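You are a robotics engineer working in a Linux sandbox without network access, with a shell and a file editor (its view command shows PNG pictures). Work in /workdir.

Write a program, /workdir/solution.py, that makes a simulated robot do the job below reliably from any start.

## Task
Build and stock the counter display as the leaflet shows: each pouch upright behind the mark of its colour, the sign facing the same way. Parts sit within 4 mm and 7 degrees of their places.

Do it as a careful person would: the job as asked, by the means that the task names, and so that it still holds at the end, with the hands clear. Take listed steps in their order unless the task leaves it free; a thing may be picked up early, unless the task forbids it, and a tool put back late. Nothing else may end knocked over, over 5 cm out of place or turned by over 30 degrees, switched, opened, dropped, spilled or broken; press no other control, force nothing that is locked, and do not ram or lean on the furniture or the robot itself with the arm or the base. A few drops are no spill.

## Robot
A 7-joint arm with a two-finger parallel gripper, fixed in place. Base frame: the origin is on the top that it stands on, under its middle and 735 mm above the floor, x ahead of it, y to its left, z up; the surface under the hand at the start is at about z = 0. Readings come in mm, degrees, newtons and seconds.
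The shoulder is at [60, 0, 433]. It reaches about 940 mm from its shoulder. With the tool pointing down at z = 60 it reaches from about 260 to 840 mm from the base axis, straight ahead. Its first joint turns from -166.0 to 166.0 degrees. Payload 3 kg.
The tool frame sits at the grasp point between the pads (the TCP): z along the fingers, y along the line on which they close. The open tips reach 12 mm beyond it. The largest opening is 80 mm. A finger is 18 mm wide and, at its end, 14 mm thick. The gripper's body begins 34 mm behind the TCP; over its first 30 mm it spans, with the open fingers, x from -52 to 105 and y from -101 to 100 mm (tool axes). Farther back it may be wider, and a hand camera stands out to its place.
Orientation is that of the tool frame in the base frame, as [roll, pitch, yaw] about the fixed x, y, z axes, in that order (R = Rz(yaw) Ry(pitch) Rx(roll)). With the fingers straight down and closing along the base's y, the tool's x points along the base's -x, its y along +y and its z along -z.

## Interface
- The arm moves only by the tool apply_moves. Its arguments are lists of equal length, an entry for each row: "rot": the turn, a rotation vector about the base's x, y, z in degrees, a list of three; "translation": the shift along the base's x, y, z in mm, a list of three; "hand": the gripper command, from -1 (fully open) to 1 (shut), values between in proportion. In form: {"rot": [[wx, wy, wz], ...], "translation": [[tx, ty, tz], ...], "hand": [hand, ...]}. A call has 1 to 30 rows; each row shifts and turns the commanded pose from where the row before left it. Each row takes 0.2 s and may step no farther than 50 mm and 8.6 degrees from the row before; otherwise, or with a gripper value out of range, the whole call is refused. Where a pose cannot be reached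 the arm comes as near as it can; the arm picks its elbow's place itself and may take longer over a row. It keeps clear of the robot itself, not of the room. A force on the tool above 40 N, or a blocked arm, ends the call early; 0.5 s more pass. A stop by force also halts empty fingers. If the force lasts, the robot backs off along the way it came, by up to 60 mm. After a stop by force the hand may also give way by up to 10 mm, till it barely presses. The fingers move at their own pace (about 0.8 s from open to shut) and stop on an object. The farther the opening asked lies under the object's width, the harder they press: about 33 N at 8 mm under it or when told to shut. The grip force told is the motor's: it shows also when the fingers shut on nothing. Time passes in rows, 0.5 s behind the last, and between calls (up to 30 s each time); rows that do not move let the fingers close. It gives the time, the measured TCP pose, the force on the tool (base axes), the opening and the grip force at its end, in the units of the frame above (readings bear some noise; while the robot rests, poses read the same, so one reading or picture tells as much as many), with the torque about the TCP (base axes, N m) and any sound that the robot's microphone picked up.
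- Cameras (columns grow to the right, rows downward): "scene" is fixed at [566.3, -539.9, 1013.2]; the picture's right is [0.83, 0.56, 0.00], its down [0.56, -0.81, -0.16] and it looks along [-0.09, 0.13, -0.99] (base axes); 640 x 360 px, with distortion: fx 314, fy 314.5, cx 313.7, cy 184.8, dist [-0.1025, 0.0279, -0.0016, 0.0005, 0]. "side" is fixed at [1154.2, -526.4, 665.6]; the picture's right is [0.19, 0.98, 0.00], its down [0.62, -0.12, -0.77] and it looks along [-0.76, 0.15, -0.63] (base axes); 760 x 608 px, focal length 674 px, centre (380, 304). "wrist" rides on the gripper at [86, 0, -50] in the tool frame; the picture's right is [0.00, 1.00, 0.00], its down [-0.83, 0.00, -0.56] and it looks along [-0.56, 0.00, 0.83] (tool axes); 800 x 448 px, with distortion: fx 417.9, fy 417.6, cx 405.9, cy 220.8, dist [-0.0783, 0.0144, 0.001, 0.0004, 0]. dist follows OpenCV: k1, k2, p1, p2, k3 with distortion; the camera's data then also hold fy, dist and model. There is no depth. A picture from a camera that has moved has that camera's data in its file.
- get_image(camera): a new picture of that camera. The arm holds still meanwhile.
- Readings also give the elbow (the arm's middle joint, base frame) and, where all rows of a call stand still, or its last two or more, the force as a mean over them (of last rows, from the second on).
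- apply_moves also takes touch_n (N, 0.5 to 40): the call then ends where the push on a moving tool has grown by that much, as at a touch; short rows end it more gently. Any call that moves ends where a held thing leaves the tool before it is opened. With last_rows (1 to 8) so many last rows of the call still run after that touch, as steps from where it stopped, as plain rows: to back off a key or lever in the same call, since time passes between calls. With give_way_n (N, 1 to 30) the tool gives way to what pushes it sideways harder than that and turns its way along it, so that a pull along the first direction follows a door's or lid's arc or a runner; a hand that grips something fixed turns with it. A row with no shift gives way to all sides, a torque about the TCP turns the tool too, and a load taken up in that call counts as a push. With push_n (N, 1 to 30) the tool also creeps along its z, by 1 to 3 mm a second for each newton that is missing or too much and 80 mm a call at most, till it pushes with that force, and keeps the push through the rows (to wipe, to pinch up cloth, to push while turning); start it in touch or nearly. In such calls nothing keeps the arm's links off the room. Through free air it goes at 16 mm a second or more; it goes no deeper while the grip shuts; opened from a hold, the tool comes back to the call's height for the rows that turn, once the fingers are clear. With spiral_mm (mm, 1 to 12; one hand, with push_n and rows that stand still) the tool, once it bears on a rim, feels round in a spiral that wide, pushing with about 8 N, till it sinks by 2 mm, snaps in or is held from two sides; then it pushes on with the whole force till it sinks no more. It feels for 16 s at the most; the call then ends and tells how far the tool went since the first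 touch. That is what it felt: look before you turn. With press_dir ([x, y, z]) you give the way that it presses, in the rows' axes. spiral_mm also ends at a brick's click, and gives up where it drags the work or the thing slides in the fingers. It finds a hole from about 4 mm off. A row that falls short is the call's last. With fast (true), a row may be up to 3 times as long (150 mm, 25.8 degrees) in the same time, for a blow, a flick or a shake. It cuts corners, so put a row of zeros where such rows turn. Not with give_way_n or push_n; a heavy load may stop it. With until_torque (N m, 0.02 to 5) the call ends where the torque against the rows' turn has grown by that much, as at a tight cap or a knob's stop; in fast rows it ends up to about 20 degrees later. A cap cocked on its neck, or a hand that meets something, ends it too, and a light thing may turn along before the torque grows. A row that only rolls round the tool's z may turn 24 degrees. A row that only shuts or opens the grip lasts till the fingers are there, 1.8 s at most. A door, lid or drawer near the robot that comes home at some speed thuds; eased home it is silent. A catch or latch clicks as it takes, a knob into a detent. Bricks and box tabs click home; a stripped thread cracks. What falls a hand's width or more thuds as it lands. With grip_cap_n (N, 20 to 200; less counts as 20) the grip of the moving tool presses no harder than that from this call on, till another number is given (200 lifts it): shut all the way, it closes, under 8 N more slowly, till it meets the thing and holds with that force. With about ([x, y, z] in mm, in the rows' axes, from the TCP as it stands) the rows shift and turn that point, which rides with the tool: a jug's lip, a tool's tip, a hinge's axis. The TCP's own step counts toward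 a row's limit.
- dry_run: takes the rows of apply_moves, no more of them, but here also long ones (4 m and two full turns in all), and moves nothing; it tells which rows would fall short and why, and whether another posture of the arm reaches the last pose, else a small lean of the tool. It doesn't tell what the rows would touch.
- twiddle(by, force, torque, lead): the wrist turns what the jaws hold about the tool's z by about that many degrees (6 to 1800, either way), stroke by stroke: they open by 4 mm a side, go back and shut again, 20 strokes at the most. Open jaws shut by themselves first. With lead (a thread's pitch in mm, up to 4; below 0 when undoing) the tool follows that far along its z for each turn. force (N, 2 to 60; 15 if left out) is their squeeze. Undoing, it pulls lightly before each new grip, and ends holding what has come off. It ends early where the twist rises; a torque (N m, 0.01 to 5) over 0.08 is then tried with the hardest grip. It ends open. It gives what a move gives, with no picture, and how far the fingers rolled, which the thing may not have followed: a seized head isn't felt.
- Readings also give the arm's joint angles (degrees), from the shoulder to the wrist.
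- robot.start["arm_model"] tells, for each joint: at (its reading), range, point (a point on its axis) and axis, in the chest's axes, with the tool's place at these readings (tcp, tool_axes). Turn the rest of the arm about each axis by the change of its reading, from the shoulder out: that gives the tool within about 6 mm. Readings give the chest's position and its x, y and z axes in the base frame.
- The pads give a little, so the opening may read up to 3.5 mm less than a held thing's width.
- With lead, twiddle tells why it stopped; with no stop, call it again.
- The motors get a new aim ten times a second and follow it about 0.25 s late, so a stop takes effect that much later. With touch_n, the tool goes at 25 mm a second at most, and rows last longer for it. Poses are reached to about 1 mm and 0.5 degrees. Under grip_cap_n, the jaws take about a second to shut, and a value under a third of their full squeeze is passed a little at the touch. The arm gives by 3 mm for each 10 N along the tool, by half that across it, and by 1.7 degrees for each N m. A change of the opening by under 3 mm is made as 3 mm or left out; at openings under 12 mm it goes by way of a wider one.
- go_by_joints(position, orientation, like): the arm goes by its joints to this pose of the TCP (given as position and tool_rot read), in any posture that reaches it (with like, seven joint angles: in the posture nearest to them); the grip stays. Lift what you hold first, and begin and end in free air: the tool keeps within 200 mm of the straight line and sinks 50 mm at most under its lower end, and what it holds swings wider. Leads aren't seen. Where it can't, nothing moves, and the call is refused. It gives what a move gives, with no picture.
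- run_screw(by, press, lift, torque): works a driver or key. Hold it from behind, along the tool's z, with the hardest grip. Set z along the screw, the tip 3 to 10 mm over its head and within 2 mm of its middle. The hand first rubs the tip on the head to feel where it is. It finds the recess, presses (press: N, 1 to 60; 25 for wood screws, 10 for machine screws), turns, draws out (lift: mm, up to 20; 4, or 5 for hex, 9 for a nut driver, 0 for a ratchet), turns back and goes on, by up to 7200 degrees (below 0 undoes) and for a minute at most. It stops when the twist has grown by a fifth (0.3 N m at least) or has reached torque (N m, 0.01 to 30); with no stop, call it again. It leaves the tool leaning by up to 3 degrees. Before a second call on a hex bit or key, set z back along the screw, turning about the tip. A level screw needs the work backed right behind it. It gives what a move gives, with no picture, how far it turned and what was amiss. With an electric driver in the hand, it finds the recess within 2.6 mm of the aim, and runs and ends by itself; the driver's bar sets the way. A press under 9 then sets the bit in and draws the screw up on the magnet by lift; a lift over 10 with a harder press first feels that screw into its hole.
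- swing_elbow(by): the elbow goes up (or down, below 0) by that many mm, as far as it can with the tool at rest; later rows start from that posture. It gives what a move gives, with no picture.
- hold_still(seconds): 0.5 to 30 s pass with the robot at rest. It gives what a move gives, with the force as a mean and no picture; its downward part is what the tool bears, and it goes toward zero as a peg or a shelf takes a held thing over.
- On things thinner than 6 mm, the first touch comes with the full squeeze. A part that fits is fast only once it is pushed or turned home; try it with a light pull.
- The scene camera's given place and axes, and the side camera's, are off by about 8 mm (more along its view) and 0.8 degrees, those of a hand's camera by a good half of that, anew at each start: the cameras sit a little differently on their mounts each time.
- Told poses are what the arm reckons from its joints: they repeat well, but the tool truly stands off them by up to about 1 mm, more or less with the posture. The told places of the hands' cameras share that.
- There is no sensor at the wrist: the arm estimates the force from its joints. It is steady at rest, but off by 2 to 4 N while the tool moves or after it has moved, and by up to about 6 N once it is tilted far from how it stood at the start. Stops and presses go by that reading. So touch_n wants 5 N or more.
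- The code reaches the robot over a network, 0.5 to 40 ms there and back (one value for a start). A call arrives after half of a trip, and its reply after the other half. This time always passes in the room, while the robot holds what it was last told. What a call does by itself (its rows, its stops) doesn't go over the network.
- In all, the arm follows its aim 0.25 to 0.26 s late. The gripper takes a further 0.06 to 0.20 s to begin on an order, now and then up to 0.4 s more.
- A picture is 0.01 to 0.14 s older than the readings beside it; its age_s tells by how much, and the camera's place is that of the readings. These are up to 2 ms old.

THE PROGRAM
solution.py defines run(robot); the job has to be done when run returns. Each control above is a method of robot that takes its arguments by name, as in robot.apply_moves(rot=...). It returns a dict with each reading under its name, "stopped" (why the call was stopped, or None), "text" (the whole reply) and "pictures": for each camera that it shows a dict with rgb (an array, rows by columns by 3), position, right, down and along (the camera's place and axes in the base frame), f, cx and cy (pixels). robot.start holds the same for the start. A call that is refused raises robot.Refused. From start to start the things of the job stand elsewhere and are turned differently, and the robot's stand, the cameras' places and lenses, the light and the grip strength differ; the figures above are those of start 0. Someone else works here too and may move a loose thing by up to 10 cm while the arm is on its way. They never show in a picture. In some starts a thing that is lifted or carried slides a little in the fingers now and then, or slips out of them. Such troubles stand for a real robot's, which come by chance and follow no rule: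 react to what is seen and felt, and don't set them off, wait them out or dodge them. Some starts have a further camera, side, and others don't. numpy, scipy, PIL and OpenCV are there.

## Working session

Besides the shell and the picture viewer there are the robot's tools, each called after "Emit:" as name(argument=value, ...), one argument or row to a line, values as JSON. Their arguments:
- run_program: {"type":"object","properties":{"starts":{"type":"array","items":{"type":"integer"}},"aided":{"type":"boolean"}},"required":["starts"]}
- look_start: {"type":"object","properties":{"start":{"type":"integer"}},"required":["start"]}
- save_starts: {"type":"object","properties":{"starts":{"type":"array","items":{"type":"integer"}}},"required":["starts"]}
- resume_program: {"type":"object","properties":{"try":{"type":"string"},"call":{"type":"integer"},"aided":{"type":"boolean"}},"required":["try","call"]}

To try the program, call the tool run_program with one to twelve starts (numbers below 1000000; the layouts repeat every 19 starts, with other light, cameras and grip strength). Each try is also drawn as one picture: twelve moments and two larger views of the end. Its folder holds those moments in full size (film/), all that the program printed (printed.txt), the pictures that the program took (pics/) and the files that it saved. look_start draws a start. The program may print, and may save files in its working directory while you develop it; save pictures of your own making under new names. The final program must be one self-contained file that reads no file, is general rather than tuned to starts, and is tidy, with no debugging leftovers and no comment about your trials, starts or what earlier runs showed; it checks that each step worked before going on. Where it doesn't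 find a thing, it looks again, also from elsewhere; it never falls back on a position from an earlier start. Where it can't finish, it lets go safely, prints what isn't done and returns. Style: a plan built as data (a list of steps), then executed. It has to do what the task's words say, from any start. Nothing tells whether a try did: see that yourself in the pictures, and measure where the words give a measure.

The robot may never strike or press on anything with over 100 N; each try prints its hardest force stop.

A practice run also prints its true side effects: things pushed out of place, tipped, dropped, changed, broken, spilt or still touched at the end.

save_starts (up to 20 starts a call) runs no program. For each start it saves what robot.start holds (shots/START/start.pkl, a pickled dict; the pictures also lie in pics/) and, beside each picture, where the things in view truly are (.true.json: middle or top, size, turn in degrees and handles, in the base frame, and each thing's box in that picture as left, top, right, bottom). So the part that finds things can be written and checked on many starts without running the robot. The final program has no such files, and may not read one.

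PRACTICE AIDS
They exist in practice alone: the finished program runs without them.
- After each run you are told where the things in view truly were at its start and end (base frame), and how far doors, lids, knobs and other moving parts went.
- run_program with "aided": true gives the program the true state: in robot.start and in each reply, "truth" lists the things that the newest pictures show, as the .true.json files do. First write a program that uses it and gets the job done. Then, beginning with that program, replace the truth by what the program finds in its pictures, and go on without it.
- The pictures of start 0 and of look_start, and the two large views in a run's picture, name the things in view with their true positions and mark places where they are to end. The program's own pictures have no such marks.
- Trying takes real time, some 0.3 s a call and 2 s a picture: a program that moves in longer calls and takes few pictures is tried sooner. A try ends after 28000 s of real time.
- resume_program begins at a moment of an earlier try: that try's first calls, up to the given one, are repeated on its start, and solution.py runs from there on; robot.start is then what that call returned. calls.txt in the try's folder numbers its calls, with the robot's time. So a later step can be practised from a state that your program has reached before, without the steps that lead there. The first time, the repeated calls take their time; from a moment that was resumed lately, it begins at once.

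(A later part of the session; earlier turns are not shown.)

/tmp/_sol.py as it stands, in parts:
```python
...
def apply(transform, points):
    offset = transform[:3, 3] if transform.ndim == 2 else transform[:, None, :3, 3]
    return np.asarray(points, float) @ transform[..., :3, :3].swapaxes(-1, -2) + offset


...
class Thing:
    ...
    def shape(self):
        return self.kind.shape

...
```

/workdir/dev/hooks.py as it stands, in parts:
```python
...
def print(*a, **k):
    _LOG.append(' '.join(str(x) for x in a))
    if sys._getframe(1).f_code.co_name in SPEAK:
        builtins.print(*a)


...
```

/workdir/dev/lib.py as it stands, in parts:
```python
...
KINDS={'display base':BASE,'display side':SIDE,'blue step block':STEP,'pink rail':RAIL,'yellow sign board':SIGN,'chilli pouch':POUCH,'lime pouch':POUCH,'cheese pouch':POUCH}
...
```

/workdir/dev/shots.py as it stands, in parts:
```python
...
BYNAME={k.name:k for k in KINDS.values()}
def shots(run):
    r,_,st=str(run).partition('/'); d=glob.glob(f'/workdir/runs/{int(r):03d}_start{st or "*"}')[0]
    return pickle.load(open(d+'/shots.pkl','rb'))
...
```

View /workdir/start0/pics/000_side.png

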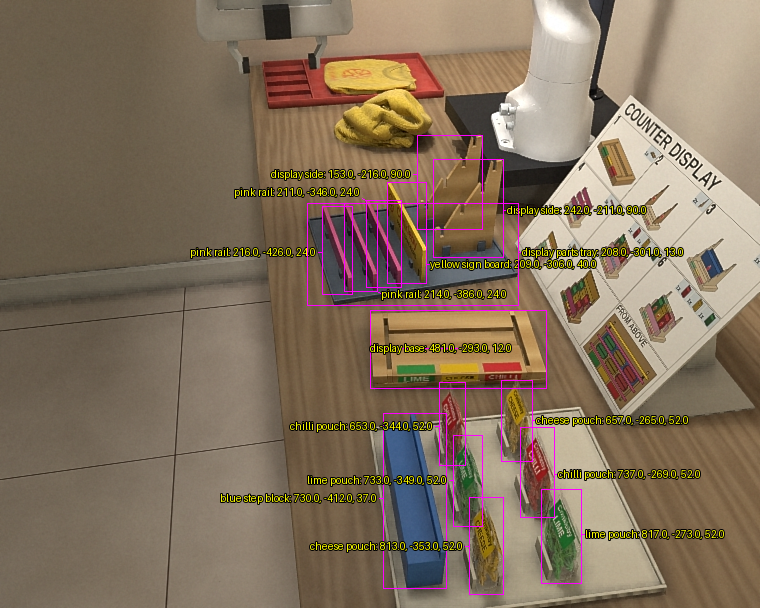

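```bash
cd /workdir; grep -n "grasp\|measure_grip \['side\|held display side\|Setback\|EVENT" runs/015_start11/log.txt | cut -c1-190 | head -80
```

```text
35:    grasp [  0.  42. 146.] z [-0. -0. -1.] x [ 0.  1. -0.] lean 0 cost 0.3 at [ 209.83 -551.91    6.11] seat [-95.2   0.   10. ] cpu 2.7
39:    held display side v26 off [-0.35  0.04 -0.33] tilt 0 o=5.9
40:    fit measure_grip ['side'] v[26] d=[-0.38  0.92 -0.09  0.14 -0.27  0.04] s=0.97 n=74 ends=0.67
41:    fit measure_grip ['side'] v[26] d=[-2.08  0.85  0.13  0.12  0.36  0.06] s=0.96 n=70 ends=0.67
42:    fit measure_grip ['side'] v[26] d=[-2.16  0.85  0.07  0.12  0.41  0.06] s=0.95 n=74 ends=0.67
44:    held display side v27 off [-0.9   1.38 -0.77] tilt 0 o=5.9
45:    fit measure_grip ['side'] v[27] d=[-0.32 -0.48 -0.01 -0.02 -0.14 -0.02] s=0.99 n=74 ends=0.67
46:    fit measure_grip ['side'] v[27] d=[-0.99 -0.48  0.66 -0.02  0.02 -0.04] s=0.99 n=74 ends=0.67
47:    fit measure_grip ['side'] v[27] d=[-0.79 -0.46  1.11 -0.01 -0.13 -0.03] s=0.99 n=84 ends=0.67
49:    held display side v28 off [ 0.61  0.8  -0.66] tilt 0 o=5.9
50:    fit measure_grip ['side'] v[28] d=[ 0.19 -0.29  0.13  0.09  0.37 -0.02] s=0.84 n=86 ends=0.67
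51:    fit measure_grip ['side'] v[28] d=[ 2.19 -0.34 -1.91 -0.06 -4.82 -0.03] s=0.96 n=74 ends=0.67
52:    fit measure_grip ['side'] v[28] d=[ 0.23 -0.35 -0.94 -0.06 -3.62 -0.03] s=0.93 n=96 ends=0.20
56:EVENT     held display side v29 off [ 0.3   2.71 -5.28] tilt 0 o=5.9
57:    fit measure_grip ['side'] v[29] d=[-0.07 -0.12 -0.01 -0.14  0.04 -0.02] s=0.93 n=89 ends=0.00
58:    fit measure_grip ['side'] v[29] d=[-0.49 -0.09 -3.57 -0.11  0.12 -0.02] s=0.99 n=83 ends=0.33
59:    fit measure_grip ['side'] v[29] d=[ 0.55 -0.11 -0.98 -0.13 -0.4  -0.02] s=0.97 n=71 ends=0.33
63:EVENT     held display side v30 off [ 1.13  2.54 -5.  ] tilt 0 o=5.9
64:    fit measure_grip ['side'] v[30] d=[-0.27  0.07 -0.08 -0.11 -0.16 -0.  ] s=0.98 n=89 ends=0.67
65:    fit measure_grip ['side'] v[30] d=[-1.1   0.07 -1.12 -0.11  0.32 -0.  ] s=0.97 n=78 ends=0.67
66:    fit measure_grip ['side'] v[30] d=[-1.37  0.06 -1.78 -0.12  0.55 -0.01] s=0.98 n=88 ends=0.67
70:EVENT     held display side v31 off [ 0.42  3.3  -4.99] tilt 0 o=5.9
71:    fit measure_grip ['side'] v[31] d=[-0.22  0.21 -0.04 -0.11 -0.11  0.  ] s=0.95 n=94 ends=0.33
72:    fit measure_grip ['side'] v[31] d=[ 0.05  0.22 -0.02 -0.1  -0.52  0.01] s=0.96 n=83 ends=0.00
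73:    fit measure_grip ['side'] v[31] d=[-1.44  0.22  0.47 -0.1   0.82  0.01] s=0.97 n=79 ends=0.67
77:EVENT     held display side v32 off [ 0.55  2.21 -5.04] tilt 0 o=5.9
78:    fit measure_grip ['side'] v[32] d=[-0.29 -0.11 -0.03 -0.03 -0.11 -0.01] s=0.93 n=89 ends=0.00
79:    fit measure_grip ['side'] v[32] d=[-1.12 -0.1  -0.76 -0.02 -0.03 -0.01] s=0.98 n=83 ends=0.33
80:    fit measure_grip ['side'] v[32] d=[-1.54 -0.12 -1.48 -0.04  0.27 -0.01] s=0.99 n=85 ends=0.33
84:EVENT     held display side v33 off [ 0.82  2.58 -5.12] tilt 0 o=5.9
85:    fit measure_grip ['side'] v[33] d=[-0.19 -0.23 -0.02 -0.05 -0.08 -0.02] s=0.96 n=93 ends=0.00
86:    fit measure_grip ['side'] v[33] d=[-0.17 -0.25 -1.15 -0.06 -0.26 -0.03] s=0.99 n=70 ends=0.33
87:    fit measure_grip ['side'] v[33] d=[-1.71 -0.22  1.42 -0.03  1.   -0.02] s=0.94 n=94 ends=0.33
91:EVENT     held display side v34 off [ 0.06  1.47 -4.08] tilt 1 o=5.9
92:    fit measure_grip ['side'] v[34] d=[-0.3  -0.08 -0.05 -0.04 -0.07 -0.01] s=0.93 n=89 ends=0.33
93:    fit measure_grip ['side'] v[34] d=[-1.56 -0.14 -2.15 -0.07  0.79 -0.02] s=0.97 n=87 ends=0.33
94:    fit measure_grip ['side'] v[34] d=[-1.73 -0.12 -1.25 -0.05  0.69 -0.01] s=0.97 n=96 ends=0.33
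98:EVENT     held display side v35 off [ 0.71  1.73 -3.74] tilt 1 o=5.9
99:    fit measure_grip ['side'] v[35] d=[-0.57 -0.13 -0.06 -0.12 -0.22 -0.02] s=0.95 n=94 ends=0.33
100:    fit measure_grip ['side'] v[35] d=[-0.37 -0.19 -0.28 -0.17 -1.18 -0.03] s=0.94 n=82 ends=0.67
101:    fit measure_grip ['side'] v[35] d=[-0.44 -0.19 -0.33 -0.17 -1.14 -0.03] s=0.96 n=77 ends=0.67
105:EVENT     held display side v36 off [ 0.95  2.11 -4.  ] tilt 1 o=5.9
106:    fit measure_grip ['side'] v[36] d=[-0.45  0.04 -0.03 -0.12 -0.12 -0.01] s=0.94 n=85 ends=0.33
107:    fit measure_grip ['side'] v[36] d=[-0.86  0.03 -1.93 -0.11 -0.49 -0.  ] s=0.99 n=73 ends=0.67
108:    fit measure_grip ['side'] v[36] d=[-0.78  0.06  3.14 -0.1  -0.56 -0.  ] s=0.99 n=76 ends=0.33
111:    held display side v37 off [ 0.44 -1.55 -2.55] tilt 0 o=5.9
112:    fit measure_grip ['side'] v[37] d=[ 0.09 -0.01  0.01  0.18  0.14  0.01] s=0.77 n=86 ends=0.00
113:    fit measure_grip ['side'] v[37] d=[-1.69 -0.15  0.67 -0.07 -2.55 -0.02] s=0.96 n=80 ends=0.67
114:    fit measure_grip ['side'] v[37] d=[-2.03 -0.13  1.11 -0.06 -2.5  -0.02] s=1.00 n=84 ends=0.67
118:    held display side v38 off [ 0.35  2.76 -2.54] tilt 2 o=5.9
119:    fit measure_grip ['side'] v[38] d=[ 0.01 -0.16 -0.01 -0.05 -0.04 -0.01] s=0.95 n=79 ends=0.67
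120:    fit measure_grip ['side'] v[38] d=[ 0.5  -0.16  0.31 -0.04 -0.61 -0.02] s=0.96 n=83 ends=0.00
121:    fit measure_grip ['side'] v[38] d=[ 0.94 -0.15  2.54 -0.04 -0.88 -0.02] s=0.96 n=74 ends=0.67
125:EVENT     held display side v39 off [ 0.89  2.46 -3.04] tilt 1 o=5.9
126:    fit measure_grip ['side'] v[39] d=[-0.01 -0.05 -0.   -0.04 -0.04 -0.01] s=0.94 n=81 ends=0.00
127:    fit measure_grip ['side'] v[39] d=[ 0.16 -0.05 -0.58 -0.04 -0.31 -0.01] s=0.95 n=79 ends=0.67
128:    fit measure_grip ['side'] v[39] d=[ 0.7  -0.08  0.37 -0.06 -0.71 -0.01] s=0.95 n=77 ends=0.00
132:EVENT     held display side v40 off [ 0.92  3.18 -3.19] tilt 1 o=5.9
133:    fit measure_grip ['side'] v[40] d=[-0.11  0.1  -0.05 -0.05 -0.15  0.  ] s=0.95 n=79 ends=0.33
134:    fit measure_grip ['side'] v[40] d=[ 1.13  0.11  1.27 -0.05 -1.2   0.  ] s=0.97 n=76 ends=0.33
135:    fit measure_grip ['side'] v[40] d=[ 0.7   0.08  1.6  -0.07 -0.87 -0.  ] s=0.96 n=72 ends=0.33
139:EVENT     held display side v41 off [ 0.45  2.67 -3.25] tilt 1 o=5.9
140:    fit measure_grip ['side'] v[41] d=[-0.1   0.16 -0.01 -0.   -0.06  0.01] s=0.98 n=85 ends=0.00
141:    fit measure_grip ['side'] v[41] d=[ 0.77  0.14  0.2  -0.01 -0.84  0.01] s=0.98 n=81 ends=0.67
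142:    fit measure_grip ['side'] v[41] d=[ 0.05  0.15  2.34 -0.01 -0.21  0.01] s=0.99 n=82 ends=0.67
146:    held display side v42 off [ 0.07  2.41 -2.41] tilt 2 o=5.9
147:    fit measure_grip ['side'] v[42] d=[-0.11 -0.06 -0.01  0.01 -0.03 -0.  ] s=0.93 n=83 ends=0.00
148:    fit measure_grip ['side'] v[42] d=[-0.61 -0.05 -0.03  0.05  1.27  0.  ] s=0.98 n=90 ends=0.67
149:    fit measure_grip ['side'] v[42] d=[-0.78 -0.05 -0.29  0.06  1.39  0.  ] s=0.98 n=81 ends=0.67
153:    held display side v43 off [ 0.91  2.46 -2.26] tilt 2 o=5.9
154:    fit measure_grip ['side'] v[43] d=[-0.21  0.17 -0.02  0.03 -0.13  0.01] s=0.92 n=77 ends=0.00
155:    fit measure_grip ['side'] v[43] d=[ 0.21  0.17 -0.44  0.03 -0.95  0.02] s=0.95 n=82 ends=0.33
156:    fit measure_grip ['side'] v[43] d=[ 0.51  0.18  0.47  0.03 -1.24  0.02] s=0.97 n=76 ends=0.33
160:    held display side v44 off [-0.16  1.82 -2.51] tilt 2 o=5.9
161:    fit measure_grip ['side'] v[44] d=[-0.18 -0.08 -0.01 -0.03 -0.1  -0.01] s=0.91 n=79 ends=0.33
162:    fit measure_grip ['side'] v[44] d=[ 0.01 -0.1   1.95 -0.05 -1.12 -0.01] s=0.95 n=82 ends=0.33
163:    fit measure_grip ['side'] v[44] d=[-0.4  -0.07  3.48 -0.03 -0.69 -0.01] s=0.93 n=82 ends=0.33
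167:EVENT     held display side v45 off [ 1.05  2.71 -3.11] tilt 2 o=5.9
168:    fit measure_grip ['side'] v[45] d=[ 0.03  0.1  -0.01 -0.09 -0.05 -0.  ] s=0.93 n=84 ends=0.33
169:    fit measure_grip ['side'] v[45] d=[ 0.9   0.07  0.5  -0.12 -0.64 -0.01] s=0.93 n=74 ends=0.33
```

```bash
cd /workdir; for s in 7 8 9 10 11 12 13 14; do echo == $s; grep -h "measure_grip \['side" runs/015_start$s/log.txt | awk '{print}' | sed 's/.*\] v/v/' | awk 'NR%3==1' | cut -c1-110 | head -12; grep -h "grasp" runs/015_start$s/log.txt | head -2 | cut -c1-150; done
```

```text
== 7
v[18] d=[ 0.14 -0.79  0.05 -0.02 -0.21  0.4 ] s=0.98 n=98 ends=0.98
v[19] d=[ 0.49  1.35  0.19  0.14 -0.38 -0.09] s=0.82 n=95 ends=0.92
v[20] d=[ 0.41  1.32  0.21  0.36 -0.1  -0.05] s=0.72 n=95 ends=0.88
v[21] d=[-0.26  0.2  -0.12 -0.14 -0.07 -0.  ] s=0.91 n=93 ends=0.89
v[25] d=[-0.29 -0.73 -0.1   0.13 -0.14  0.52] s=0.89 n=101 ends=0.90
v[26] d=[-0.51  1.67 -0.21 -0.05 -0.21  0.42] s=0.92 n=98 ends=0.98
v[27] d=[ 0.08  1.13  0.03 -0.29 -0.53  0.26] s=0.82 n=94 ends=0.92
v[28] d=[ 0.95  0.47  0.39 -0.22 -0.65  0.02] s=0.91 n=86 ends=0.91
    grasp [  0.  12. 109.] z [ 0.    0.37 -0.93] x [0.   0.93 0.37] lean 0 cost 3.2 at [ 157.87 -256.92    5.78] seat [-95.2   0.   10. ] cpu 3.0
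    grasp [ 0.   4.  95.5] z [ 0.    0.37 -0.93] x [0.   0.93 0.37] lean 0 cost 5.8 at [  68.31 -267.65    5.93] seat [95.2  0.  10. ] cpu 0.7
== 8
v[18] d=[ 0.15  0.55  0.09 -0.04  0.23  0.11] s=1.00 n=96 ends=0.67
v[50] d=[ 0.23 -0.58 -0.49 -0.    0.12 -0.08] s=0.91 n=53 ends=0.69
v[51] d=[-0.03 -0.68 -0.6  -0.   -0.18 -0.03] s=0.91 n=53 ends=0.62
v[52] d=[ 0.11 -0.41 -0.08 -0.03 -0.1   0.01] s=0.82 n=56 ends=0.46
v[53] d=[ 0.14 -0.64 -0.52 -0.04  0.08 -0.06] s=0.92 n=53 ends=0.62
    grasp [ 0.   4.  95.5] z [ 0.    0.37 -0.93] x [0.   0.93 0.37] lean 0 cost 3.1 at [ 201.62 -223.4     6.25] seat [-95.2   0.   10. ] cpu 3.0
    grasp [ 0.  4. 96.] z [ 0.    0.59 -0.81] x [-0.   -0.81 -0.59] lean 0 cost 5.3 at [ 111.7  -222.      6.17] seat [-95.2   0.   10. ] cpu 1.1
== 9
v[22] d=[-0.68  0.95 -0.28  0.2  -0.11  0.27] s=0.97 n=88 ends=0.67
v[23] d=[-1.06  0.97 -0.44 -0.01 -0.23  0.22] s=0.80 n=88 ends=0.33
v[24] d=[-0.71  0.89 -0.29  0.05  0.02  0.22] s=0.85 n=88 ends=0.67
v[25] d=[-0.66  0.97 -0.26 -0.01 -0.01  0.22] s=0.89 n=80 ends=0.00
v[29] d=[-0.42  1.24 -0.14  0.19  0.08  0.34] s=0.97 n=88 ends=0.67
v[30] d=[-0.56  0.99 -0.22 -0.06 -0.02  0.21] s=0.72 n=88 ends=0.00
v[31] d=[-0.35  0.96 -0.11  0.08  0.    0.24] s=0.82 n=88 ends=0.67
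v[32] d=[-0.54  0.91 -0.22  0.06  0.06  0.22] s=0.95 n=78 ends=0.00
    grasp [ 0.   4.  95.5] z [ 0.    0.37 -0.93] x [0.   0.93 0.37] lean 0 cost 2.3 at [ 199.16 -254.29    6.22] seat [-95.2   0.   10. ] cpu 3.1
    grasp [ 0.   4.  95.5] z [ 0.    0.37 -0.93] x [0.   0.93 0.37] lean 0 cost 3.1 at [ 108.68 -254.95    6.4 ] seat [95.2  0.  10. ] cpu 0.8
== 10
v[18] d=[-0.28  1.13 -0.07  0.35  0.04  0.41] s=0.88 n=58 ends=0.00
v[19] d=[0.83 1.67 0.23 0.36 0.22 0.35] s=0.72 n=75 ends=0.00
v[20] d=[0.57 0.04 0.2  0.13 0.07 0.02] s=0.80 n=62 ends=0.67
v[21] d=[-0.52  0.08 -0.15 -0.11 -0.24  0.02] s=0.90 n=80 ends=0.00
v[25] d=[0.19 1.42 0.05 0.29 0.03 0.39] s=0.93 n=69 ends=0.90
v[26] d=[-0.62  1.53 -0.23  0.44  0.66  0.49] s=0.86 n=72 ends=0.85
v[27] d=[-0.05  1.55 -0.01 -0.   -0.35  0.26] s=0.64 n=103 ends=0.79
v[28] d=[ 0.24 -0.19  0.1   0.09 -0.01 -0.04] s=0.95 n=85 ends=0.88
    grasp [  0.    12.   108.42] z [ 0.    0.26 -0.97] x [0.   0.97 0.26] lean 0 cost 2.1 at [ 202.03 -264.95    5.98] seat [-95.2   0.   10. ] cpu 3.
    grasp [ 0.   4.  95.5] z [ 0.    0.37 -0.93] x [0.   0.93 0.37] lean 0 cost 3.0 at [ 112.2  -257.5     6.92] seat [95.2  0.  10. ] cpu 0.7
== 11
v[26] d=[-0.38  0.92 -0.09  0.14 -0.27  0.04] s=0.97 n=74 ends=0.67
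v[27] d=[-0.32 -0.48 -0.01 -0.02 -0.14 -0.02] s=0.99 n=74 ends=0.67
v[28] d=[ 0.19 -0.29  0.13  0.09  0.37 -0.02] s=0.84 n=86 ends=0.67
v[29] d=[-0.07 -0.12 -0.01 -0.14  0.04 -0.02] s=0.93 n=89 ends=0.00
v[30] d=[-0.27  0.07 -0.08 -0.11 -0.16 -0.  ] s=0.98 n=89 ends=0.67
v[31] d=[-0.22  0.21 -0.04 -0.11 -0.11  0.  ] s=0.95 n=94 ends=0.33
v[32] d=[-0.29 -0.11 -0.03 -0.03 -0.11 -0.01] s=0.93 n=89 ends=0.00
v[33] d=[-0.19 -0.23 -0.02 -0.05 -0.08 -0.02] s=0.96 n=93 ends=0.00
v[34] d=[-0.3  -0.08 -0.05 -0.04 -0.07 -0.01] s=0.93 n=89 ends=0.33
v[35] d=[-0.57 -0.13 -0.06 -0.12 -0.22 -0.02] s=0.95 n=94 ends=0.33
v[36] d=[-0.45  0.04 -0.03 -0.12 -0.12 -0.01] s=0.94 n=85 ends=0.33
v[37] d=[ 0.09 -0.01  0.01  0.18  0.14  0.01] s=0.77 n=86 ends=0.00
    grasp [  0.  42. 146.] z [-0. -0. -1.] x [ 0.  1. -0.] lean 0 cost 0.3 at [ 209.83 -551.91    6.11] seat [-95.2   0.   10. ] cpu 2.7
    grasp [  0.    42.   147.14] z [-0.   -0.14 -0.99] x [-0.   -0.99  0.14] lean 0 cost 0.6 at [ 205.12 -642.11    5.63] seat [-95.2   0.   10. ] cpu
== 12
v[18] d=[ 0.39  1.3   0.59  0.13 -0.05  0.33] s=0.95 n=98 ends=0.60
v[19] d=[-0.6   0.95 -0.24  0.02  0.01  0.22] s=0.89 n=96 ends=0.00
v[20] d=[-0.17  0.9  -0.04  0.08  0.19  0.23] s=0.75 n=96 ends=0.67
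v[21] d=[-0.81  1.32 -0.32  0.07  0.09  0.32] s=0.85 n=88 ends=0.00
v[25] d=[ 0.13  1.31  0.07  0.28 -0.08  0.37] s=0.95 n=96 ends=0.92
v[26] d=[-1.11  1.2  -0.45  0.06  0.03  0.29] s=0.89 n=96 ends=0.00
v[27] d=[-0.53  1.06 -0.21  0.1   0.07  0.27] s=0.93 n=96 ends=0.00
v[28] d=[-1.08  0.61 -0.43  0.23  0.07  0.2 ] s=0.94 n=88 ends=0.00
    grasp [ 0.   4.  95.5] z [ 0.    0.37 -0.93] x [0.   0.93 0.37] lean 0 cost 2.6 at [ 161.84 -254.26    5.97] seat [-95.2   0.   10. ] cpu 3.0
    grasp [ 0.   4.  95.5] z [ 0.    0.37 -0.93] x [0.   0.93 0.37] lean 0 cost 3.5 at [  71.63 -252.59    6.43] seat [95.2  0.  10. ] cpu 0.7
== 13
v[18] d=[-0.23  0.55  0.41 -0.1   0.04  0.06] s=0.98 n=98 ends=0.80
v[19] d=[-0.33 -0.21  0.46  0.01  0.02 -0.06] s=0.98 n=98 ends=0.80
v[20] d=[ 0.02  0.04  0.03  0.04 -0.07  0.02] s=0.92 n=98 ends=0.40
v[21] d=[ 0.11 -0.07  0.06  0.   -0.39 -0.02] s=0.91 n=96 ends=0.33
v[22] d=[-0.03  0.03  0.    0.09 -0.46  0.03] s=0.98 n=88 ends=0.00
v[26] d=[-0.16  0.29 -0.07 -0.08  0.05  0.04] s=0.97 n=98 ends=0.60
v[27] d=[-0.03  0.05  0.27 -0.06  0.03  0.02] s=0.87 n=98 ends=0.80
v[28] d=[-0.02 -0.22  0.26 -0.02  0.01 -0.05] s=1.00 n=98 ends=0.80
v[29] d=[-0.15 -0.25  0.32  0.21  0.08 -0.01] s=0.99 n=88 ends=0.33
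    grasp [ 0.   4.  95.5] z [ 0.    0.37 -0.93] x [0.   0.93 0.37] lean 0 cost 2.4 at [ 180.22 -266.53    6.3 ] seat [-95.2   0.   10. ] cpu 2.9
    grasp [ 0.   4.  95.5] z [ 0.    0.37 -0.93] x [0.   0.93 0.37] lean 0 cost 2.6 at [  90.06 -269.58    6.3 ] seat [95.2  0.  10. ] cpu 0.9
== 14
v[18] d=[ 0.13  0.12 -0.03  0.06 -0.19  0.03] s=1.00 n=92 ends=0.67
v[19] d=[-1.78  1.35 -0.48  0.07 -0.22  0.28] s=0.92 n=92 ends=0.67
v[20] d=[-1.6   1.38 -0.4   0.03 -0.05  0.28] s=0.75 n=92 ends=0.67
v[21] d=[-1.19  1.44 -0.32 -0.16 -0.25  0.25] s=0.82 n=82 ends=0.00
v[25] d=[ 0.05  0.24  0.04  0.18 -0.02  0.11] s=0.95 n=96 ends=0.92
v[26] d=[-1.45  1.25 -0.56  0.02  0.15  0.31] s=0.85 n=96 ends=0.96
v[27] d=[-1.33  1.13 -0.44 -0.24 -0.35  0.24] s=0.69 n=98 ends=0.69
v[28] d=[ 0.64 -0.23 -0.13 -0.05  0.24 -0.13] s=0.85 n=98 ends=0.82
v[29] d=[ 0.35 -0.2   0.16 -0.03  0.44 -0.11] s=0.89 n=98 ends=0.92
v[30] d=[ 0.28 -0.21 -0.02  0.01  0.4  -0.06] s=0.87 n=94 ends=0.88
    grasp [  0.    12.   108.42] z [ 0.    0.26 -0.97] x [0.   0.97 0.26] lean 0 cost 1.9 at [ 236.59 -250.53    6.46] seat [-95.2   0.   10. ] cpu 3.
    grasp [ 0.   4.  95.5] z [ 0.    0.37 -0.93] x [0.   0.93 0.37] lean 0 cost 2.9 at [ 146.42 -250.63    6.6 ] seat [95.2  0.  10. ] cpu 0.7
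```

```bash
cd /workdir; python3 dev/shots.py 15/11 2 1 1 26 28 29 37; cp /tmp/v.png /tmp/v1.png; python3 dev/shots.py 15/14 2 1 1 19 20 26 27; cp /tmp/v.png /tmp/v2.png
```

```text
(no output)
```

View /tmp/v1.png

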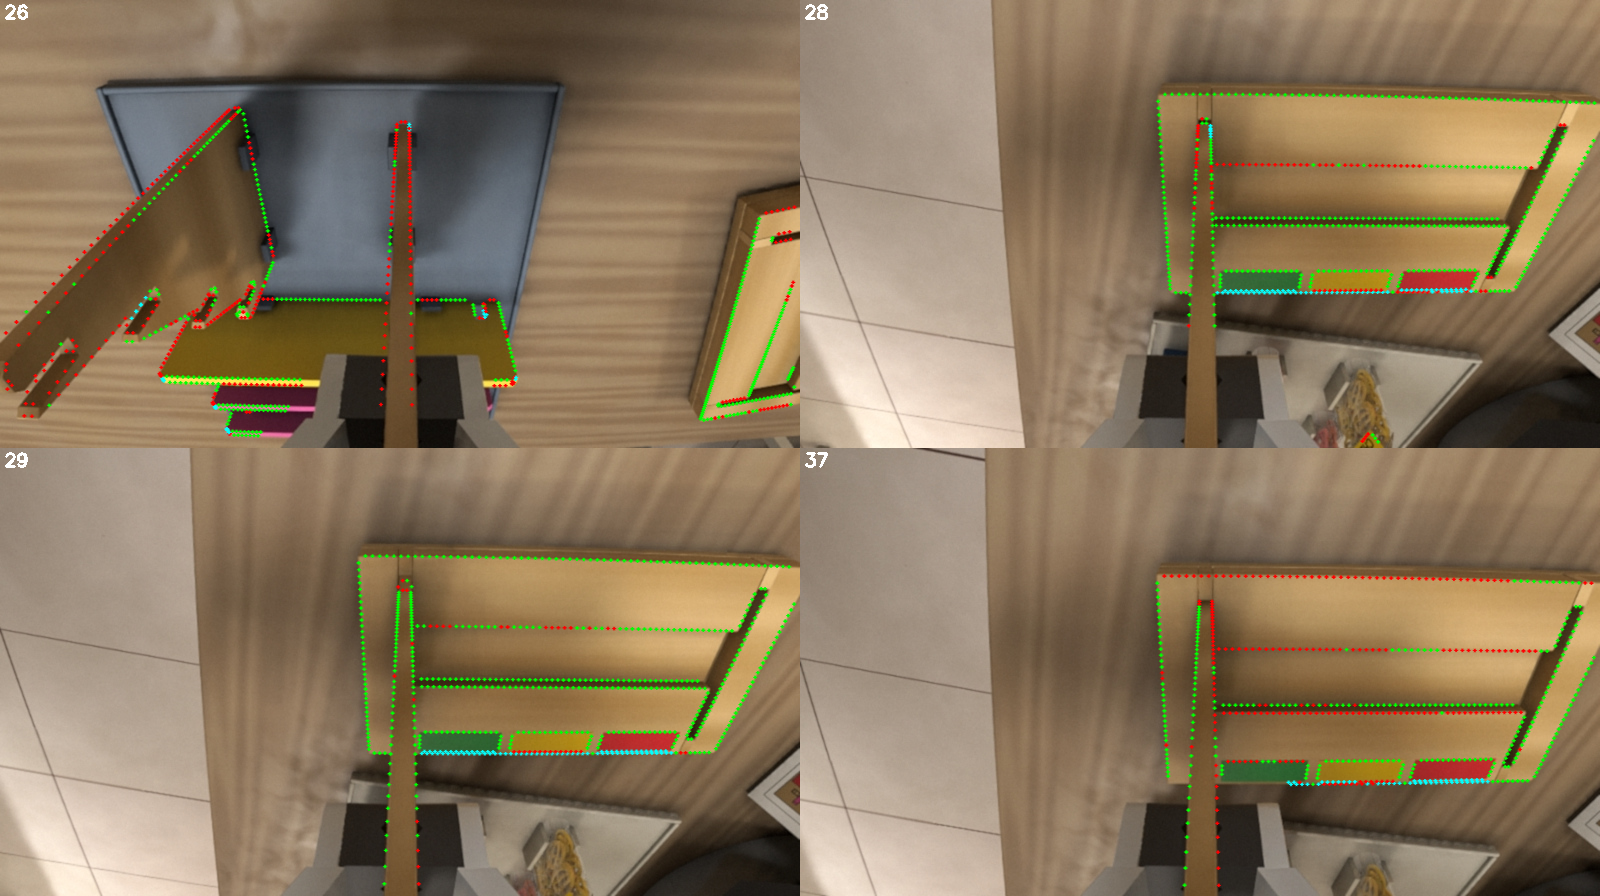

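View /tmp/v2.png

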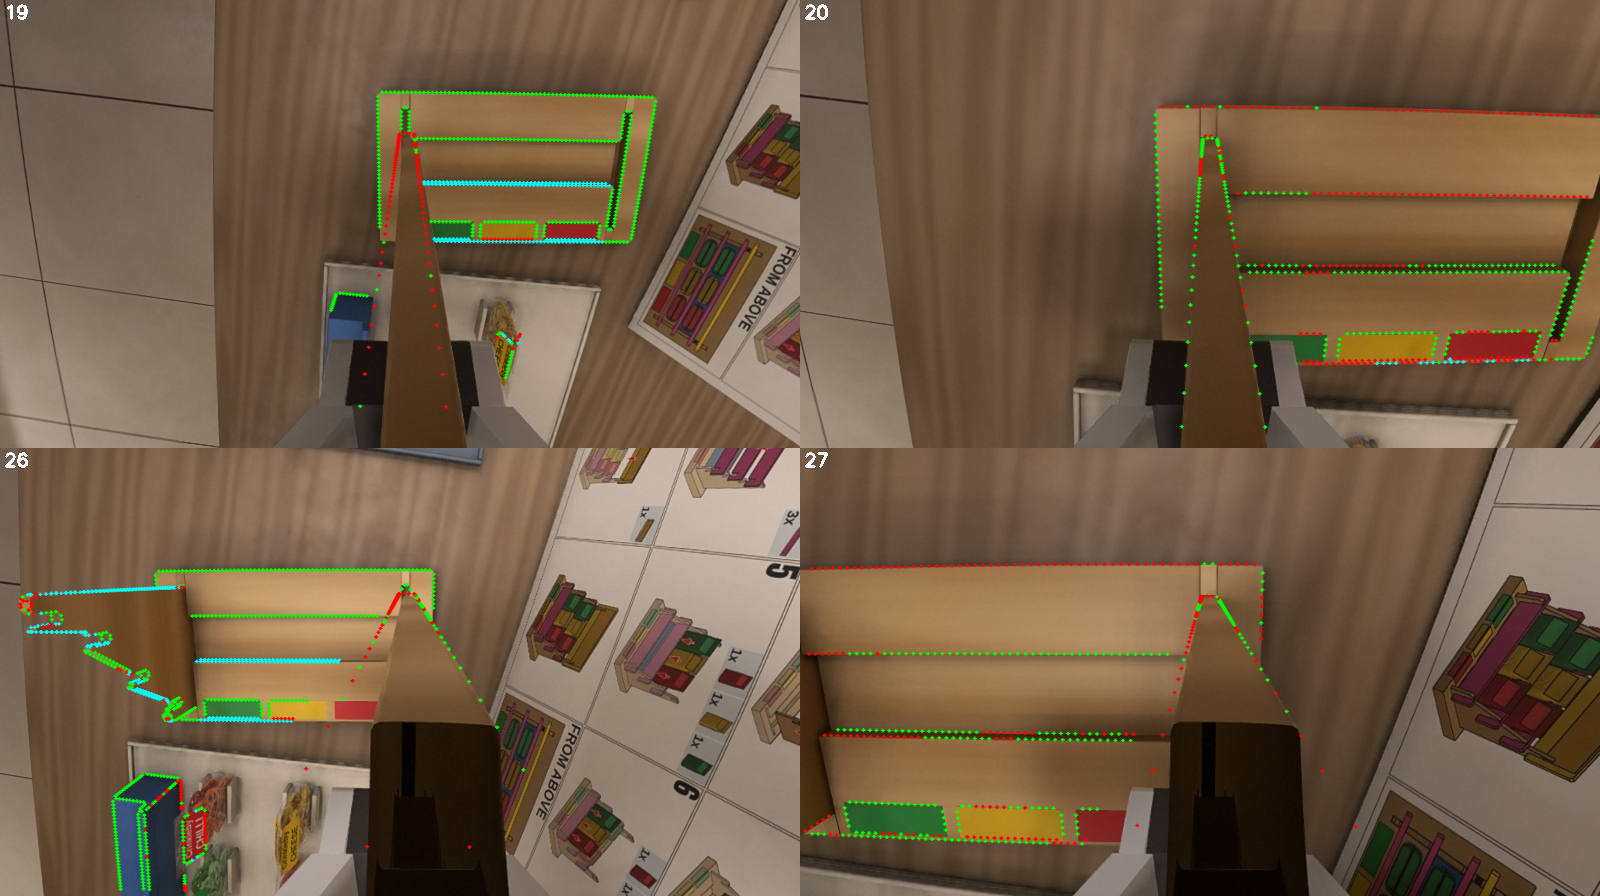

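```bash
cd /workdir; cat > dev/inhand.py <<'EOF'
"""true in-hand offsets relative to the planned grasp"""
import sys; sys.path.insert(0,'/workdir/dev')
from shots import *
kind=sys.argv[1]
for run in sys.argv[2:]:
    S=shots(run); out=[]; grip=None
    for i,s in enumerate(S):
        if s['held'] and s['held'][0]==kind and s['truth'] and s['tool'] is not None:
            if s['stack'][1]=='take':
                grip=s['held'][1]; out.append([f"{run} v{i} g={grip[:3,3].round(0)}"])
            if grip is None: continue
            pl=s['tool']@inv(grip); want=apply(pl,BYNAME[kind].shape.middle)
            c=[t for t in s['truth'] if KINDS.get(t['name']) is BYNAME[kind]]
            if not c: continue
            t=min(c,key=lambda t:np.linalg.norm(want-t['centre']))
            off=pl[:3,:3].T@(t['centre']-want)
            tilt=np.degrees(np.arccos(pl[2,2]))
            if len(out[-1])<5: out[-1].append(f"{off[0]:4.1f} {off[1]:4.1f} {off[2]:4.1f} t{t['tilt']-tilt:2.0f}")
    for o in out: print(' | '.join(o))
EOF
python3 dev/inhand.py pouch 15/7 15/9 15/10 15/12 15/13 15/14 12/8 12/7
```

```text
15/7 v65 g=[12.  0. 97.] | -2.0 -0.9  0.5 t-0 | -3.2 -0.2  0.8 t-0 | -2.8 -0.5  0.3 t 0 | -2.6  0.1  0.3 t 0
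15/7 v76 g=[-12.   0.  95.] |  2.0  1.3  0.6 t 0 |  2.3  0.7  0.8 t-0
15/7 v110 g=[ 0.  0. 93.] |  2.0  0.7 -0.4 t-0 |  2.3 -0.1 -0.1 t-0 |  2.3  0.1  0.5 t 1 |  1.8 -0.0  0.3 t-0
15/7 v118 g=[ 0.  0. 93.] | -2.3 -1.2 -0.1 t-0 | -2.9 -0.2 -0.1 t-0 | -3.7  0.1  0.3 t-0 | -3.5 -0.3  0.3 t-0
15/7 v129 g=[-6.  0. 93.] |  2.0  1.0  0.2 t-0 |  1.5 -0.6  0.8 t-0 |  0.9 -0.8 -1.8 t 1 |  1.3 -0.4 -2.5 t-1
15/9 v69 g=[ 6.  0. 94.] | -0.2 -0.9  0.5 t-0 | -0.6 -0.5  0.5 t-0 | -0.1 -0.5  0.1 t-0 | -0.3 -0.4 -0.0 t-0
15/9 v77 g=[-12.   0.  95.] |  0.6  0.5  0.5 t 0 |  0.5  0.8 -0.2 t-0 |  0.2 -0.1 -0.2 t-0 |  0.4  0.6 -0.0 t-0
15/9 v85 g=[ 0.  0. 93.] | -0.1 -0.2  0.9 t-0 |  0.3  0.0  0.9 t-0 |  0.1 -0.0  0.7 t-0 |  0.2 -0.3  0.2 t 1
15/9 v93 g=[ 0.  0. 93.] |  0.9 -0.4 -0.0 t-0 |  1.1 -0.2 -0.2 t-0 |  0.9 -0.2 -0.8 t-0 |  0.7  0.1 -0.5 t-0
15/9 v101 g=[ 0.  0. 96.] |  0.2  0.1  0.2 t-0 | -0.0 -0.1 -0.0 t-0 | -0.8 -0.5  0.2 t-0 | -0.7 -0.1  0.8 t-0
15/9 v109 g=[ 0.  0. 93.] | -0.3 -0.4  0.5 t-0 | -0.8 -0.4  0.3 t-0 | -0.2  0.5  1.0 t-0 | -0.2 -0.7 -0.1 t-0
15/10 v62 g=[12.  0. 94.] |  0.1  0.6  0.3 t-0 |  0.6 -0.3 -0.4 t 0 | -0.6  0.3  0.4 t-0 | -0.2  0.4  0.3 t 0
15/10 v73 g=[12.  0. 95.] |  0.5  0.1  0.0 t-0 |  0.0 -0.5 -0.2 t-0 |  1.0  0.2  0.3 t-0 |  0.3 -0.3  0.3 t-0
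15/10 v81 g=[ 0.  0. 93.] | -0.5  0.4  1.1 t-0 | -1.4 -0.1  0.6 t-0 | -1.6 -0.5  0.8 t-0 | -0.9 -0.2  0.4 t 0
15/10 v92 g=[ 0.  0. 96.] | -1.5  0.2  0.0 t-0 | -1.2  0.5  0.4 t-0 | -1.0  0.5  0.4 t 0 | -1.8  0.2  0.4 t-0
15/10 v100 g=[ 6.  0. 96.] | -0.5  0.0  2.0 t-0 | -0.5  0.3  1.0 t-0 | -0.7  0.3  1.5 t 1 |  0.2 -0.2  1.3 t 0
15/10 v108 g=[12.  0. 93.] | -1.4  0.3  0.2 t-0 | -0.4 -0.2 -3.2 t 1 | -0.4 -0.2 -2.9 t 0 | -1.0  0.3 -2.5 t-0
15/12 v62 g=[ 0.  0. 93.] | -0.2 -1.0  0.6 t-0 |  1.1 -0.1 -0.1 t-0 |  0.8 -0.1 -0.1 t-0 |  1.0  0.2 -0.0 t-0
15/12 v73 g=[-12.   0.  94.] | -0.5 -0.3  0.9 t-0 |  0.2 -0.6  1.4 t-0 | -0.2  0.2  1.2 t-0 | -0.3 -0.1  0.6 t 0
15/12 v81 g=[ 0.  0. 93.] | -0.3  0.0  0.6 t-0 |  0.7 -0.5  0.5 t-0 | -0.2 -0.0  0.2 t 0 |  0.4 -0.3  0.0 t 0
15/12 v89 g=[ 0.  0. 93.] |  0.7 -0.7  0.4 t-0 |  0.2  0.1 -0.5 t-1 |  0.6  0.5  0.5 t-0 |  0.7  0.4 -0.5 t-0
15/12 v97 g=[ 6.  0. 93.] | -0.1  0.3  0.2 t-0 | -0.2  0.7  0.7 t-0 | -0.4  0.6  0.4 t-0 | -1.0  0.3  0.4 t-0
15/12 v105 g=[ 0.  0. 93.] |  0.4 -0.2 -0.1 t-0 |  0.3  0.3 -0.1 t 0 | -0.2 -0.3  0.4 t-0 |  0.5  0.5 -0.4 t-0
15/13 v63 g=[12.  0. 95.] | -1.4  0.6  0.5 t-0 | -1.8  0.8  0.7 t 1 | -1.1  0.7  0.6 t 1 | -1.2  0.5  0.3 t-0
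15/13 v95 g=[ 6.  0. 93.] |  0.2  0.5  0.4 t-0 |  0.0  0.5 -0.2 t-0 |  0.0  0.5  0.7 t 0 |  0.1  0.2  0.8 t-0
15/13 v103 g=[12.  0. 95.] | -0.5 -0.0 -0.1 t-0 | -0.9  0.8 -0.1 t-0 | -0.2  0.5 -0.6 t-0 | -0.6  0.8 -0.2 t-0
15/13 v111 g=[-6.  0. 93.] | -0.2  0.3  0.6 t-0 | -0.1  0.2 -0.1 t-0 |  0.3  0.2  0.4 t-0 | -0.6  0.5  0.6 t-0
15/13 v119 g=[ 6.  0. 95.] | -1.5  1.0 -0.0 t-0 | -0.9 -0.2 -0.2 t-1 | -1.2 -0.9  0.0 t-0 | -1.4 -0.6 -0.1 t-0
15/13 v127 g=[ 0.  0. 93.] |  0.8  0.5  0.1 t-0 |  1.1  0.0 -0.3 t-0 |  0.8  0.4  0.6 t-0 |  0.4  0.3 -0.2 t-0
15/13 v135 g=[ 0.  0. 93.] | -0.5  0.6  0.3 t-0 | -0.5  0.5  0.7 t 1 | -0.3  0.2 -0.1 t 1 | -0.8  0.3  0.1 t 1
15/14 v64 g=[-6.  0. 94.] |  0.8 -0.4  0.4 t-0 |  0.2 -0.3  0.7 t-0 |  0.1 -0.1 -0.1 t-0 | -0.1 -0.1  0.6 t-0
15/14 v75 g=[-12.   0.  95.] |  1.4 -0.9  1.2 tnan |  0.9 -0.5  0.8 t 0 |  0.7  0.2  0.8 t-0 |  1.1 -0.1  1.0 t-0
15/14 v83 g=[ 0.  0. 93.] |  0.8 -0.9  1.0 t-0 |  0.6 -0.3  0.4 t-0 |  1.2  0.4  0.9 t-1 |  1.1  0.3  0.6 t-0
15/14 v91 g=[ 6.  0. 93.] |  1.0 -0.7  1.5 t-0 |  0.9 -0.5  1.3 t 0 |  0.1  0.4  0.4 t-0 |  0.6 -0.6  0.9 t 0
15/14 v102 g=[ 6.  0. 96.] | -0.4 -1.0 -0.1 t-0 | -0.2 -0.5 -0.4 t-0 | -0.9  0.1 -0.6 t 0 | -0.8 -0.1 -0.4 t 1
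15/14 v110 g=[ 0.  0. 93.] |  1.3 -0.3  0.8 t-0 |  1.0 -0.1  0.5 t-0 |  0.9 -0.1  0.5 t-0 |  0.9  0.1  0.4 t-0
12/8 v67 g=[-6.  0. 96.] | -0.6 -0.0  1.2 t-0 | -0.2 -0.2  0.8 t-0 | -1.0  0.3  0.5 t-0 | -0.9  0.4  0.3 t-0
12/8 v75 g=[ 6.  0. 95.] | -0.3 -0.3  1.8 t-0 |  0.2  0.3 -4.8 t 1 |  0.3 -0.4 -4.4 t 1 | -0.1  0.6 -4.9 t 1/workdir/dev/inhand.py:17: RuntimeWarning: invalid value encountered in arccos
  tilt=np.degrees(np.arccos(pl[2,2]))
```

```bash
cd /workdir; ls runs/015_start7 runs/015_start7/film; ls runs/015_start7/pics | head -3; cat runs/015_start7/printed.txt | tail -20; grep -n "mount\|pouch" runs/015_start7/log.txt | sed -n 1,70p | cut -c1-170
```

```text
runs/015_start7:
calls.txt
film
film.png
log.txt
pics
printed.txt
shots.pkl
solution.py

runs/015_start7/film:
00_0s.png
01_92s.png
02_210s.png
03_517s.png
04_786s.png
05_1071s.png
06_1257s.png
07_1442s.png
08_1620s.png
09_1711s.png
10_1844s.png
11_1909s.png
000_scene.json
000_scene.png
000_side.json
    moved v43 call 215 display side [466.0, -245.0, 94.0] yaw -110.0 tilt 2 from [464.0, -247.0, 94.0] yaw -110.0
    held pink rail v59 off [ 2.43 -1.4  -3.32] tilt 1 o=5.0
Setback: the pouch is not in the hand as it was
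Setback: the pouch is not in the hand as it was
Setback: no pouch is to be found
Setback: no pouch is to be found
Setback: no pouch is to be found
Setback: no pouch is to be found
Setback: no pouch is to be found
Setback: no pouch is to be found
Not done: front middle pouch, front right pouch, sign
   base [ 430.9 -338.8] -110.5 marks ('green', 'yellow', 'red')
END calls 1012 pics 279 time 1908.6 cpu 474
7:    mount [-3.93  0.5   7.04  0.21 -0.22  0.4 ] quality 1.00 views 6 base [ 430.23 -338.3     0.08   -0.11   -0.05 -110.46]
10:    fit fit ['pouch'] v[9, 10, 11] d=[ 0.   -0.08 -0.13  0.07 -0.03  0.11] s=0.83 n=86 ends=0.81
11:    fit fit ['pouch'] v[9, 10, 11] d=[ 0.02 -0.06 -0.78  0.09 -0.01  0.06] s=0.82 n=96 ends=0.67
12:    fit fit ['pouch'] v[9, 10, 11] d=[-0.01  0.01  0.01 -0.   -0.02 -0.07] s=0.73 n=86 ends=0.73
13:    fit fit ['pouch'] v[9, 10, 11] d=[-0.04  0.04  0.56 -0.05 -0.02  0.05] s=0.82 n=86 ends=0.48
14:    fit fit ['pouch'] v[9, 10, 11] d=[ 0.02  0.04 -0.64 -0.03  0.04  0.06] s=0.69 n=97 ends=0.66
15:    fit fit ['pouch'] v[9, 10, 11] d=[ 0.02 -0.09  0.16  0.05 -0.02  0.21] s=0.62 n=100 ends=0.46
226:[312] t=509.5 select back left pouch
229:    fit fit ['pouch'] v[62] d=[ 0.7  -0.86  0.15 -0.01 -0.01  0.87] s=0.97 n=36 ends=0.92
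230:    fit fit ['pouch'] v[63] d=[ 0.25 -0.25 -0.42  0.08  0.11 -0.08] s=0.84 n=61 ends=0.77
231:    held lime pouch v65 off [-2.   -0.95  0.46] tilt 0 o=1.1
233:[329] t=533.6 seat back left pouch
234:    held lime pouch v66 off [-3.56 -0.41  0.48] tilt 0 o=1.1
237:    held lime pouch v67 off [-3.4   1.17 -0.23] tilt 1 o=1.1
240:    held lime pouch v68 off [-3.16  1.58 -0.24] tilt 1 o=1.1
246:    fit judge ['pouch'] v[69] d=[-0.07  4.22 -1.11 -1.25  0.04  0.02] s=0.75 n=36 ends=0.54
248:    fit judge ['pouch'] v[70, 71, 72] d=[-1.06 -0.22  0.01 -1.62 -0.39 -0.37] s=0.60 n=99 ends=0.47
249:[363] t=580.6 select back middle pouch
252:    fit fit ['pouch'] v[73] d=[-0.08  2.3   0.03 -0.04 -0.07  0.59] s=0.75 n=36 ends=0.92
253:    fit fit ['pouch'] v[74] d=[-0.17  0.11 -0.63 -0.4  -0.06 -1.35] s=0.74 n=62 ends=0.00
254:    held cheese pouch v76 off [1.99 1.32 0.62] tilt 5 o=1.4
255:EVENT     moved v76 call 381 chilli pouch [634.0, -433.0, 52.0] yaw 0.0 tilt 0 from [635.0, -430.0, 52.0] yaw 1.0
256:EVENT     moved v76 call 381 lime pouch [714.0, -432.0, 52.0] yaw 0.0 tilt 0 from [715.0, -428.0, 52.0] yaw 1.0
257:EVENT     moved v76 call 381 cheese pouch [634.0, -353.0, 52.0] yaw 0.0 tilt 0 from [633.0, -350.0, 52.0] yaw 1.0
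258:EVENT     moved v76 call 381 chilli pouch [714.0, -352.0, 52.0] yaw 0.0 tilt 0 from [713.0, -348.0, 52.0] yaw 1.0
259:EVENT     moved v76 call 381 pouch tray [714.0, -387.0, 13.0] yaw 0.0 tilt 0 from [714.0, -383.0, 13.0] yaw 1.0
261:Setback: the pouch is not in the hand as it was
263:    held cheese pouch v77 off [2.3  0.66 0.83] tilt 30 o=1.4
265:Setback: the pouch is not in the hand as it was
270:EVENT     moved v78 call 395 cheese pouch [795.0, -471.0, 27.0] yaw 0.0 tilt 115 from [795.0, -427.0, 52.0] yaw 1.0
278:    fit fit ['pouch'] v[81, 82, 83] d=[-0.02  0.06  0.77 -0.07  0.    0.13] s=0.72 n=113 ends=0.64
279:    fit fit ['pouch'] v[81, 82, 83] d=[ 0.02 -0.01  0.07 -0.   -0.   -0.09] s=0.73 n=94 ends=0.75
280:    fit fit ['pouch'] v[81, 82, 83] d=[ 0.02 -0.07 -0.03  0.1   0.02  0.06] s=0.74 n=94 ends=0.66
281:    fit fit ['pouch'] v[81, 82, 83] d=[ 0.01 -0.04  0.47  0.06  0.02 -0.08] s=0.63 n=113 ends=0.47
282:    missing {'sign': 1, 'pouch': 1} cpu 9.9
286:    missing {'pouch': 1} cpu 9.4
289:    missing {'pouch': 1} cpu 5.4
292:    missing {'pouch': 1} cpu 5.3
295:    missing {'pouch': 1} cpu 6.1
298:    fit fit ['pouch'] v[100, 101, 102] d=[ 0.07 -0.    0.2   0.    0.01  0.09] s=0.28 n=107 ends=0.13
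299:    missing {'pouch': 1} cpu 6.8
302:    fit fit ['pouch'] v[104, 105, 106] d=[-0.05 -0.   -0.02 -0.   -0.   -0.04] s=0.35 n=95 ends=0.31
303:    missing {'pouch': 1} cpu 6.0
304:    missing {'pouch': 1} cpu 63.6
305:[473] t=804.9 select back middle pouch
308:    fit fit ['pouch'] v[107] d=[ 0.02  0.87  0.17 -0.12 -0.01 -0.05] s=0.81 n=33 ends=0.45
309:    fit fit ['pouch'] v[108] d=[-0.09  0.1   0.03 -0.19 -0.1  -0.47] s=0.80 n=60 ends=0.77
310:    held cheese pouch v110 off [ 2.03  0.71 -0.41] tilt 0 o=1.1
312:[490] t=832.5 seat back middle pouch
313:    held cheese pouch v111 off [2.31 0.06 0.01] tilt 0 o=1.1
316:    held cheese pouch v112 off [ 0.22  0.85 -0.09] tilt 1 o=1.1
319:    held cheese pouch v113 off [-0.57  0.5  -0.42] tilt 0 o=1.1
325:    fit judge ['pouch'] v[114] d=[ 0.67 -1.29  0.69 -0.97  0.17 -0.67] s=0.72 n=33 ends=0.78
326:[511] t=866.4 select back right pouch
329:    fit fit ['pouch'] v[115] d=[ 0.76 -0.51  0.17  0.12  0.03 -0.2 ] s=0.78 n=33 ends=0.45
330:    fit fit ['pouch'] v[116] d=[ 0.03 -0.42  0.04  0.08 -0.01  0.37] s=0.90 n=72 ends=0.77
331:    held chilli pouch v118 off [-2.29 -1.18 -0.1 ] tilt 0 o=1.4
333:[529] t=889.3 seat back right pouch
334:    held chilli pouch v119 off [-3.09 -0.04  0.  ] tilt 0 o=1.1
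337:EVENT     held chilli pouch v120 off [-3.9   2.05  0.13] tilt 0 o=1.1
340:    held chilli pouch v121 off [-3.54  1.33  0.43] tilt 0 o=1.1
345:EVENT     moved v122 call 554 chilli pouch [421.0, -395.0, 110.0] yaw 70.0 tilt 0 from [634.0, -433.0, 52.0] yaw 0.0
347:    fit judge ['pouch'] v[122] d=[ 0.74  3.07 -1.11 -1.53  0.07 -0.13] s=0.71 n=34 ends=0.36
349:    fit judge ['pouch'] v[123, 124, 125] d=[-0.93 -0.46  0.06  0.19 -0.58 -0.16] s=0.82 n=95 ends=0.54
350:[567] t=941.3 select front left pouch
353:    fit fit ['pouch'] v[126] d=[-0.79  0.64  0.13 -0.06 -0.01 -0.39] s=0.87 n=33 ends=0.55
354:    fit fit ['pouch'] v[127] d=[-0.14  0.39 -0.1  -0.12 -0.11 -0.34] s=0.80 n=60 ends=0.53
355:    held lime pouch v129 off [2.03 0.97 0.17] tilt 0 o=1.4
357:[585] t=966.4 seat front left pouch
358:    held lime pouch v130 off [ 1.76 -0.61  0.6 ] tilt 0 o=1.4
```

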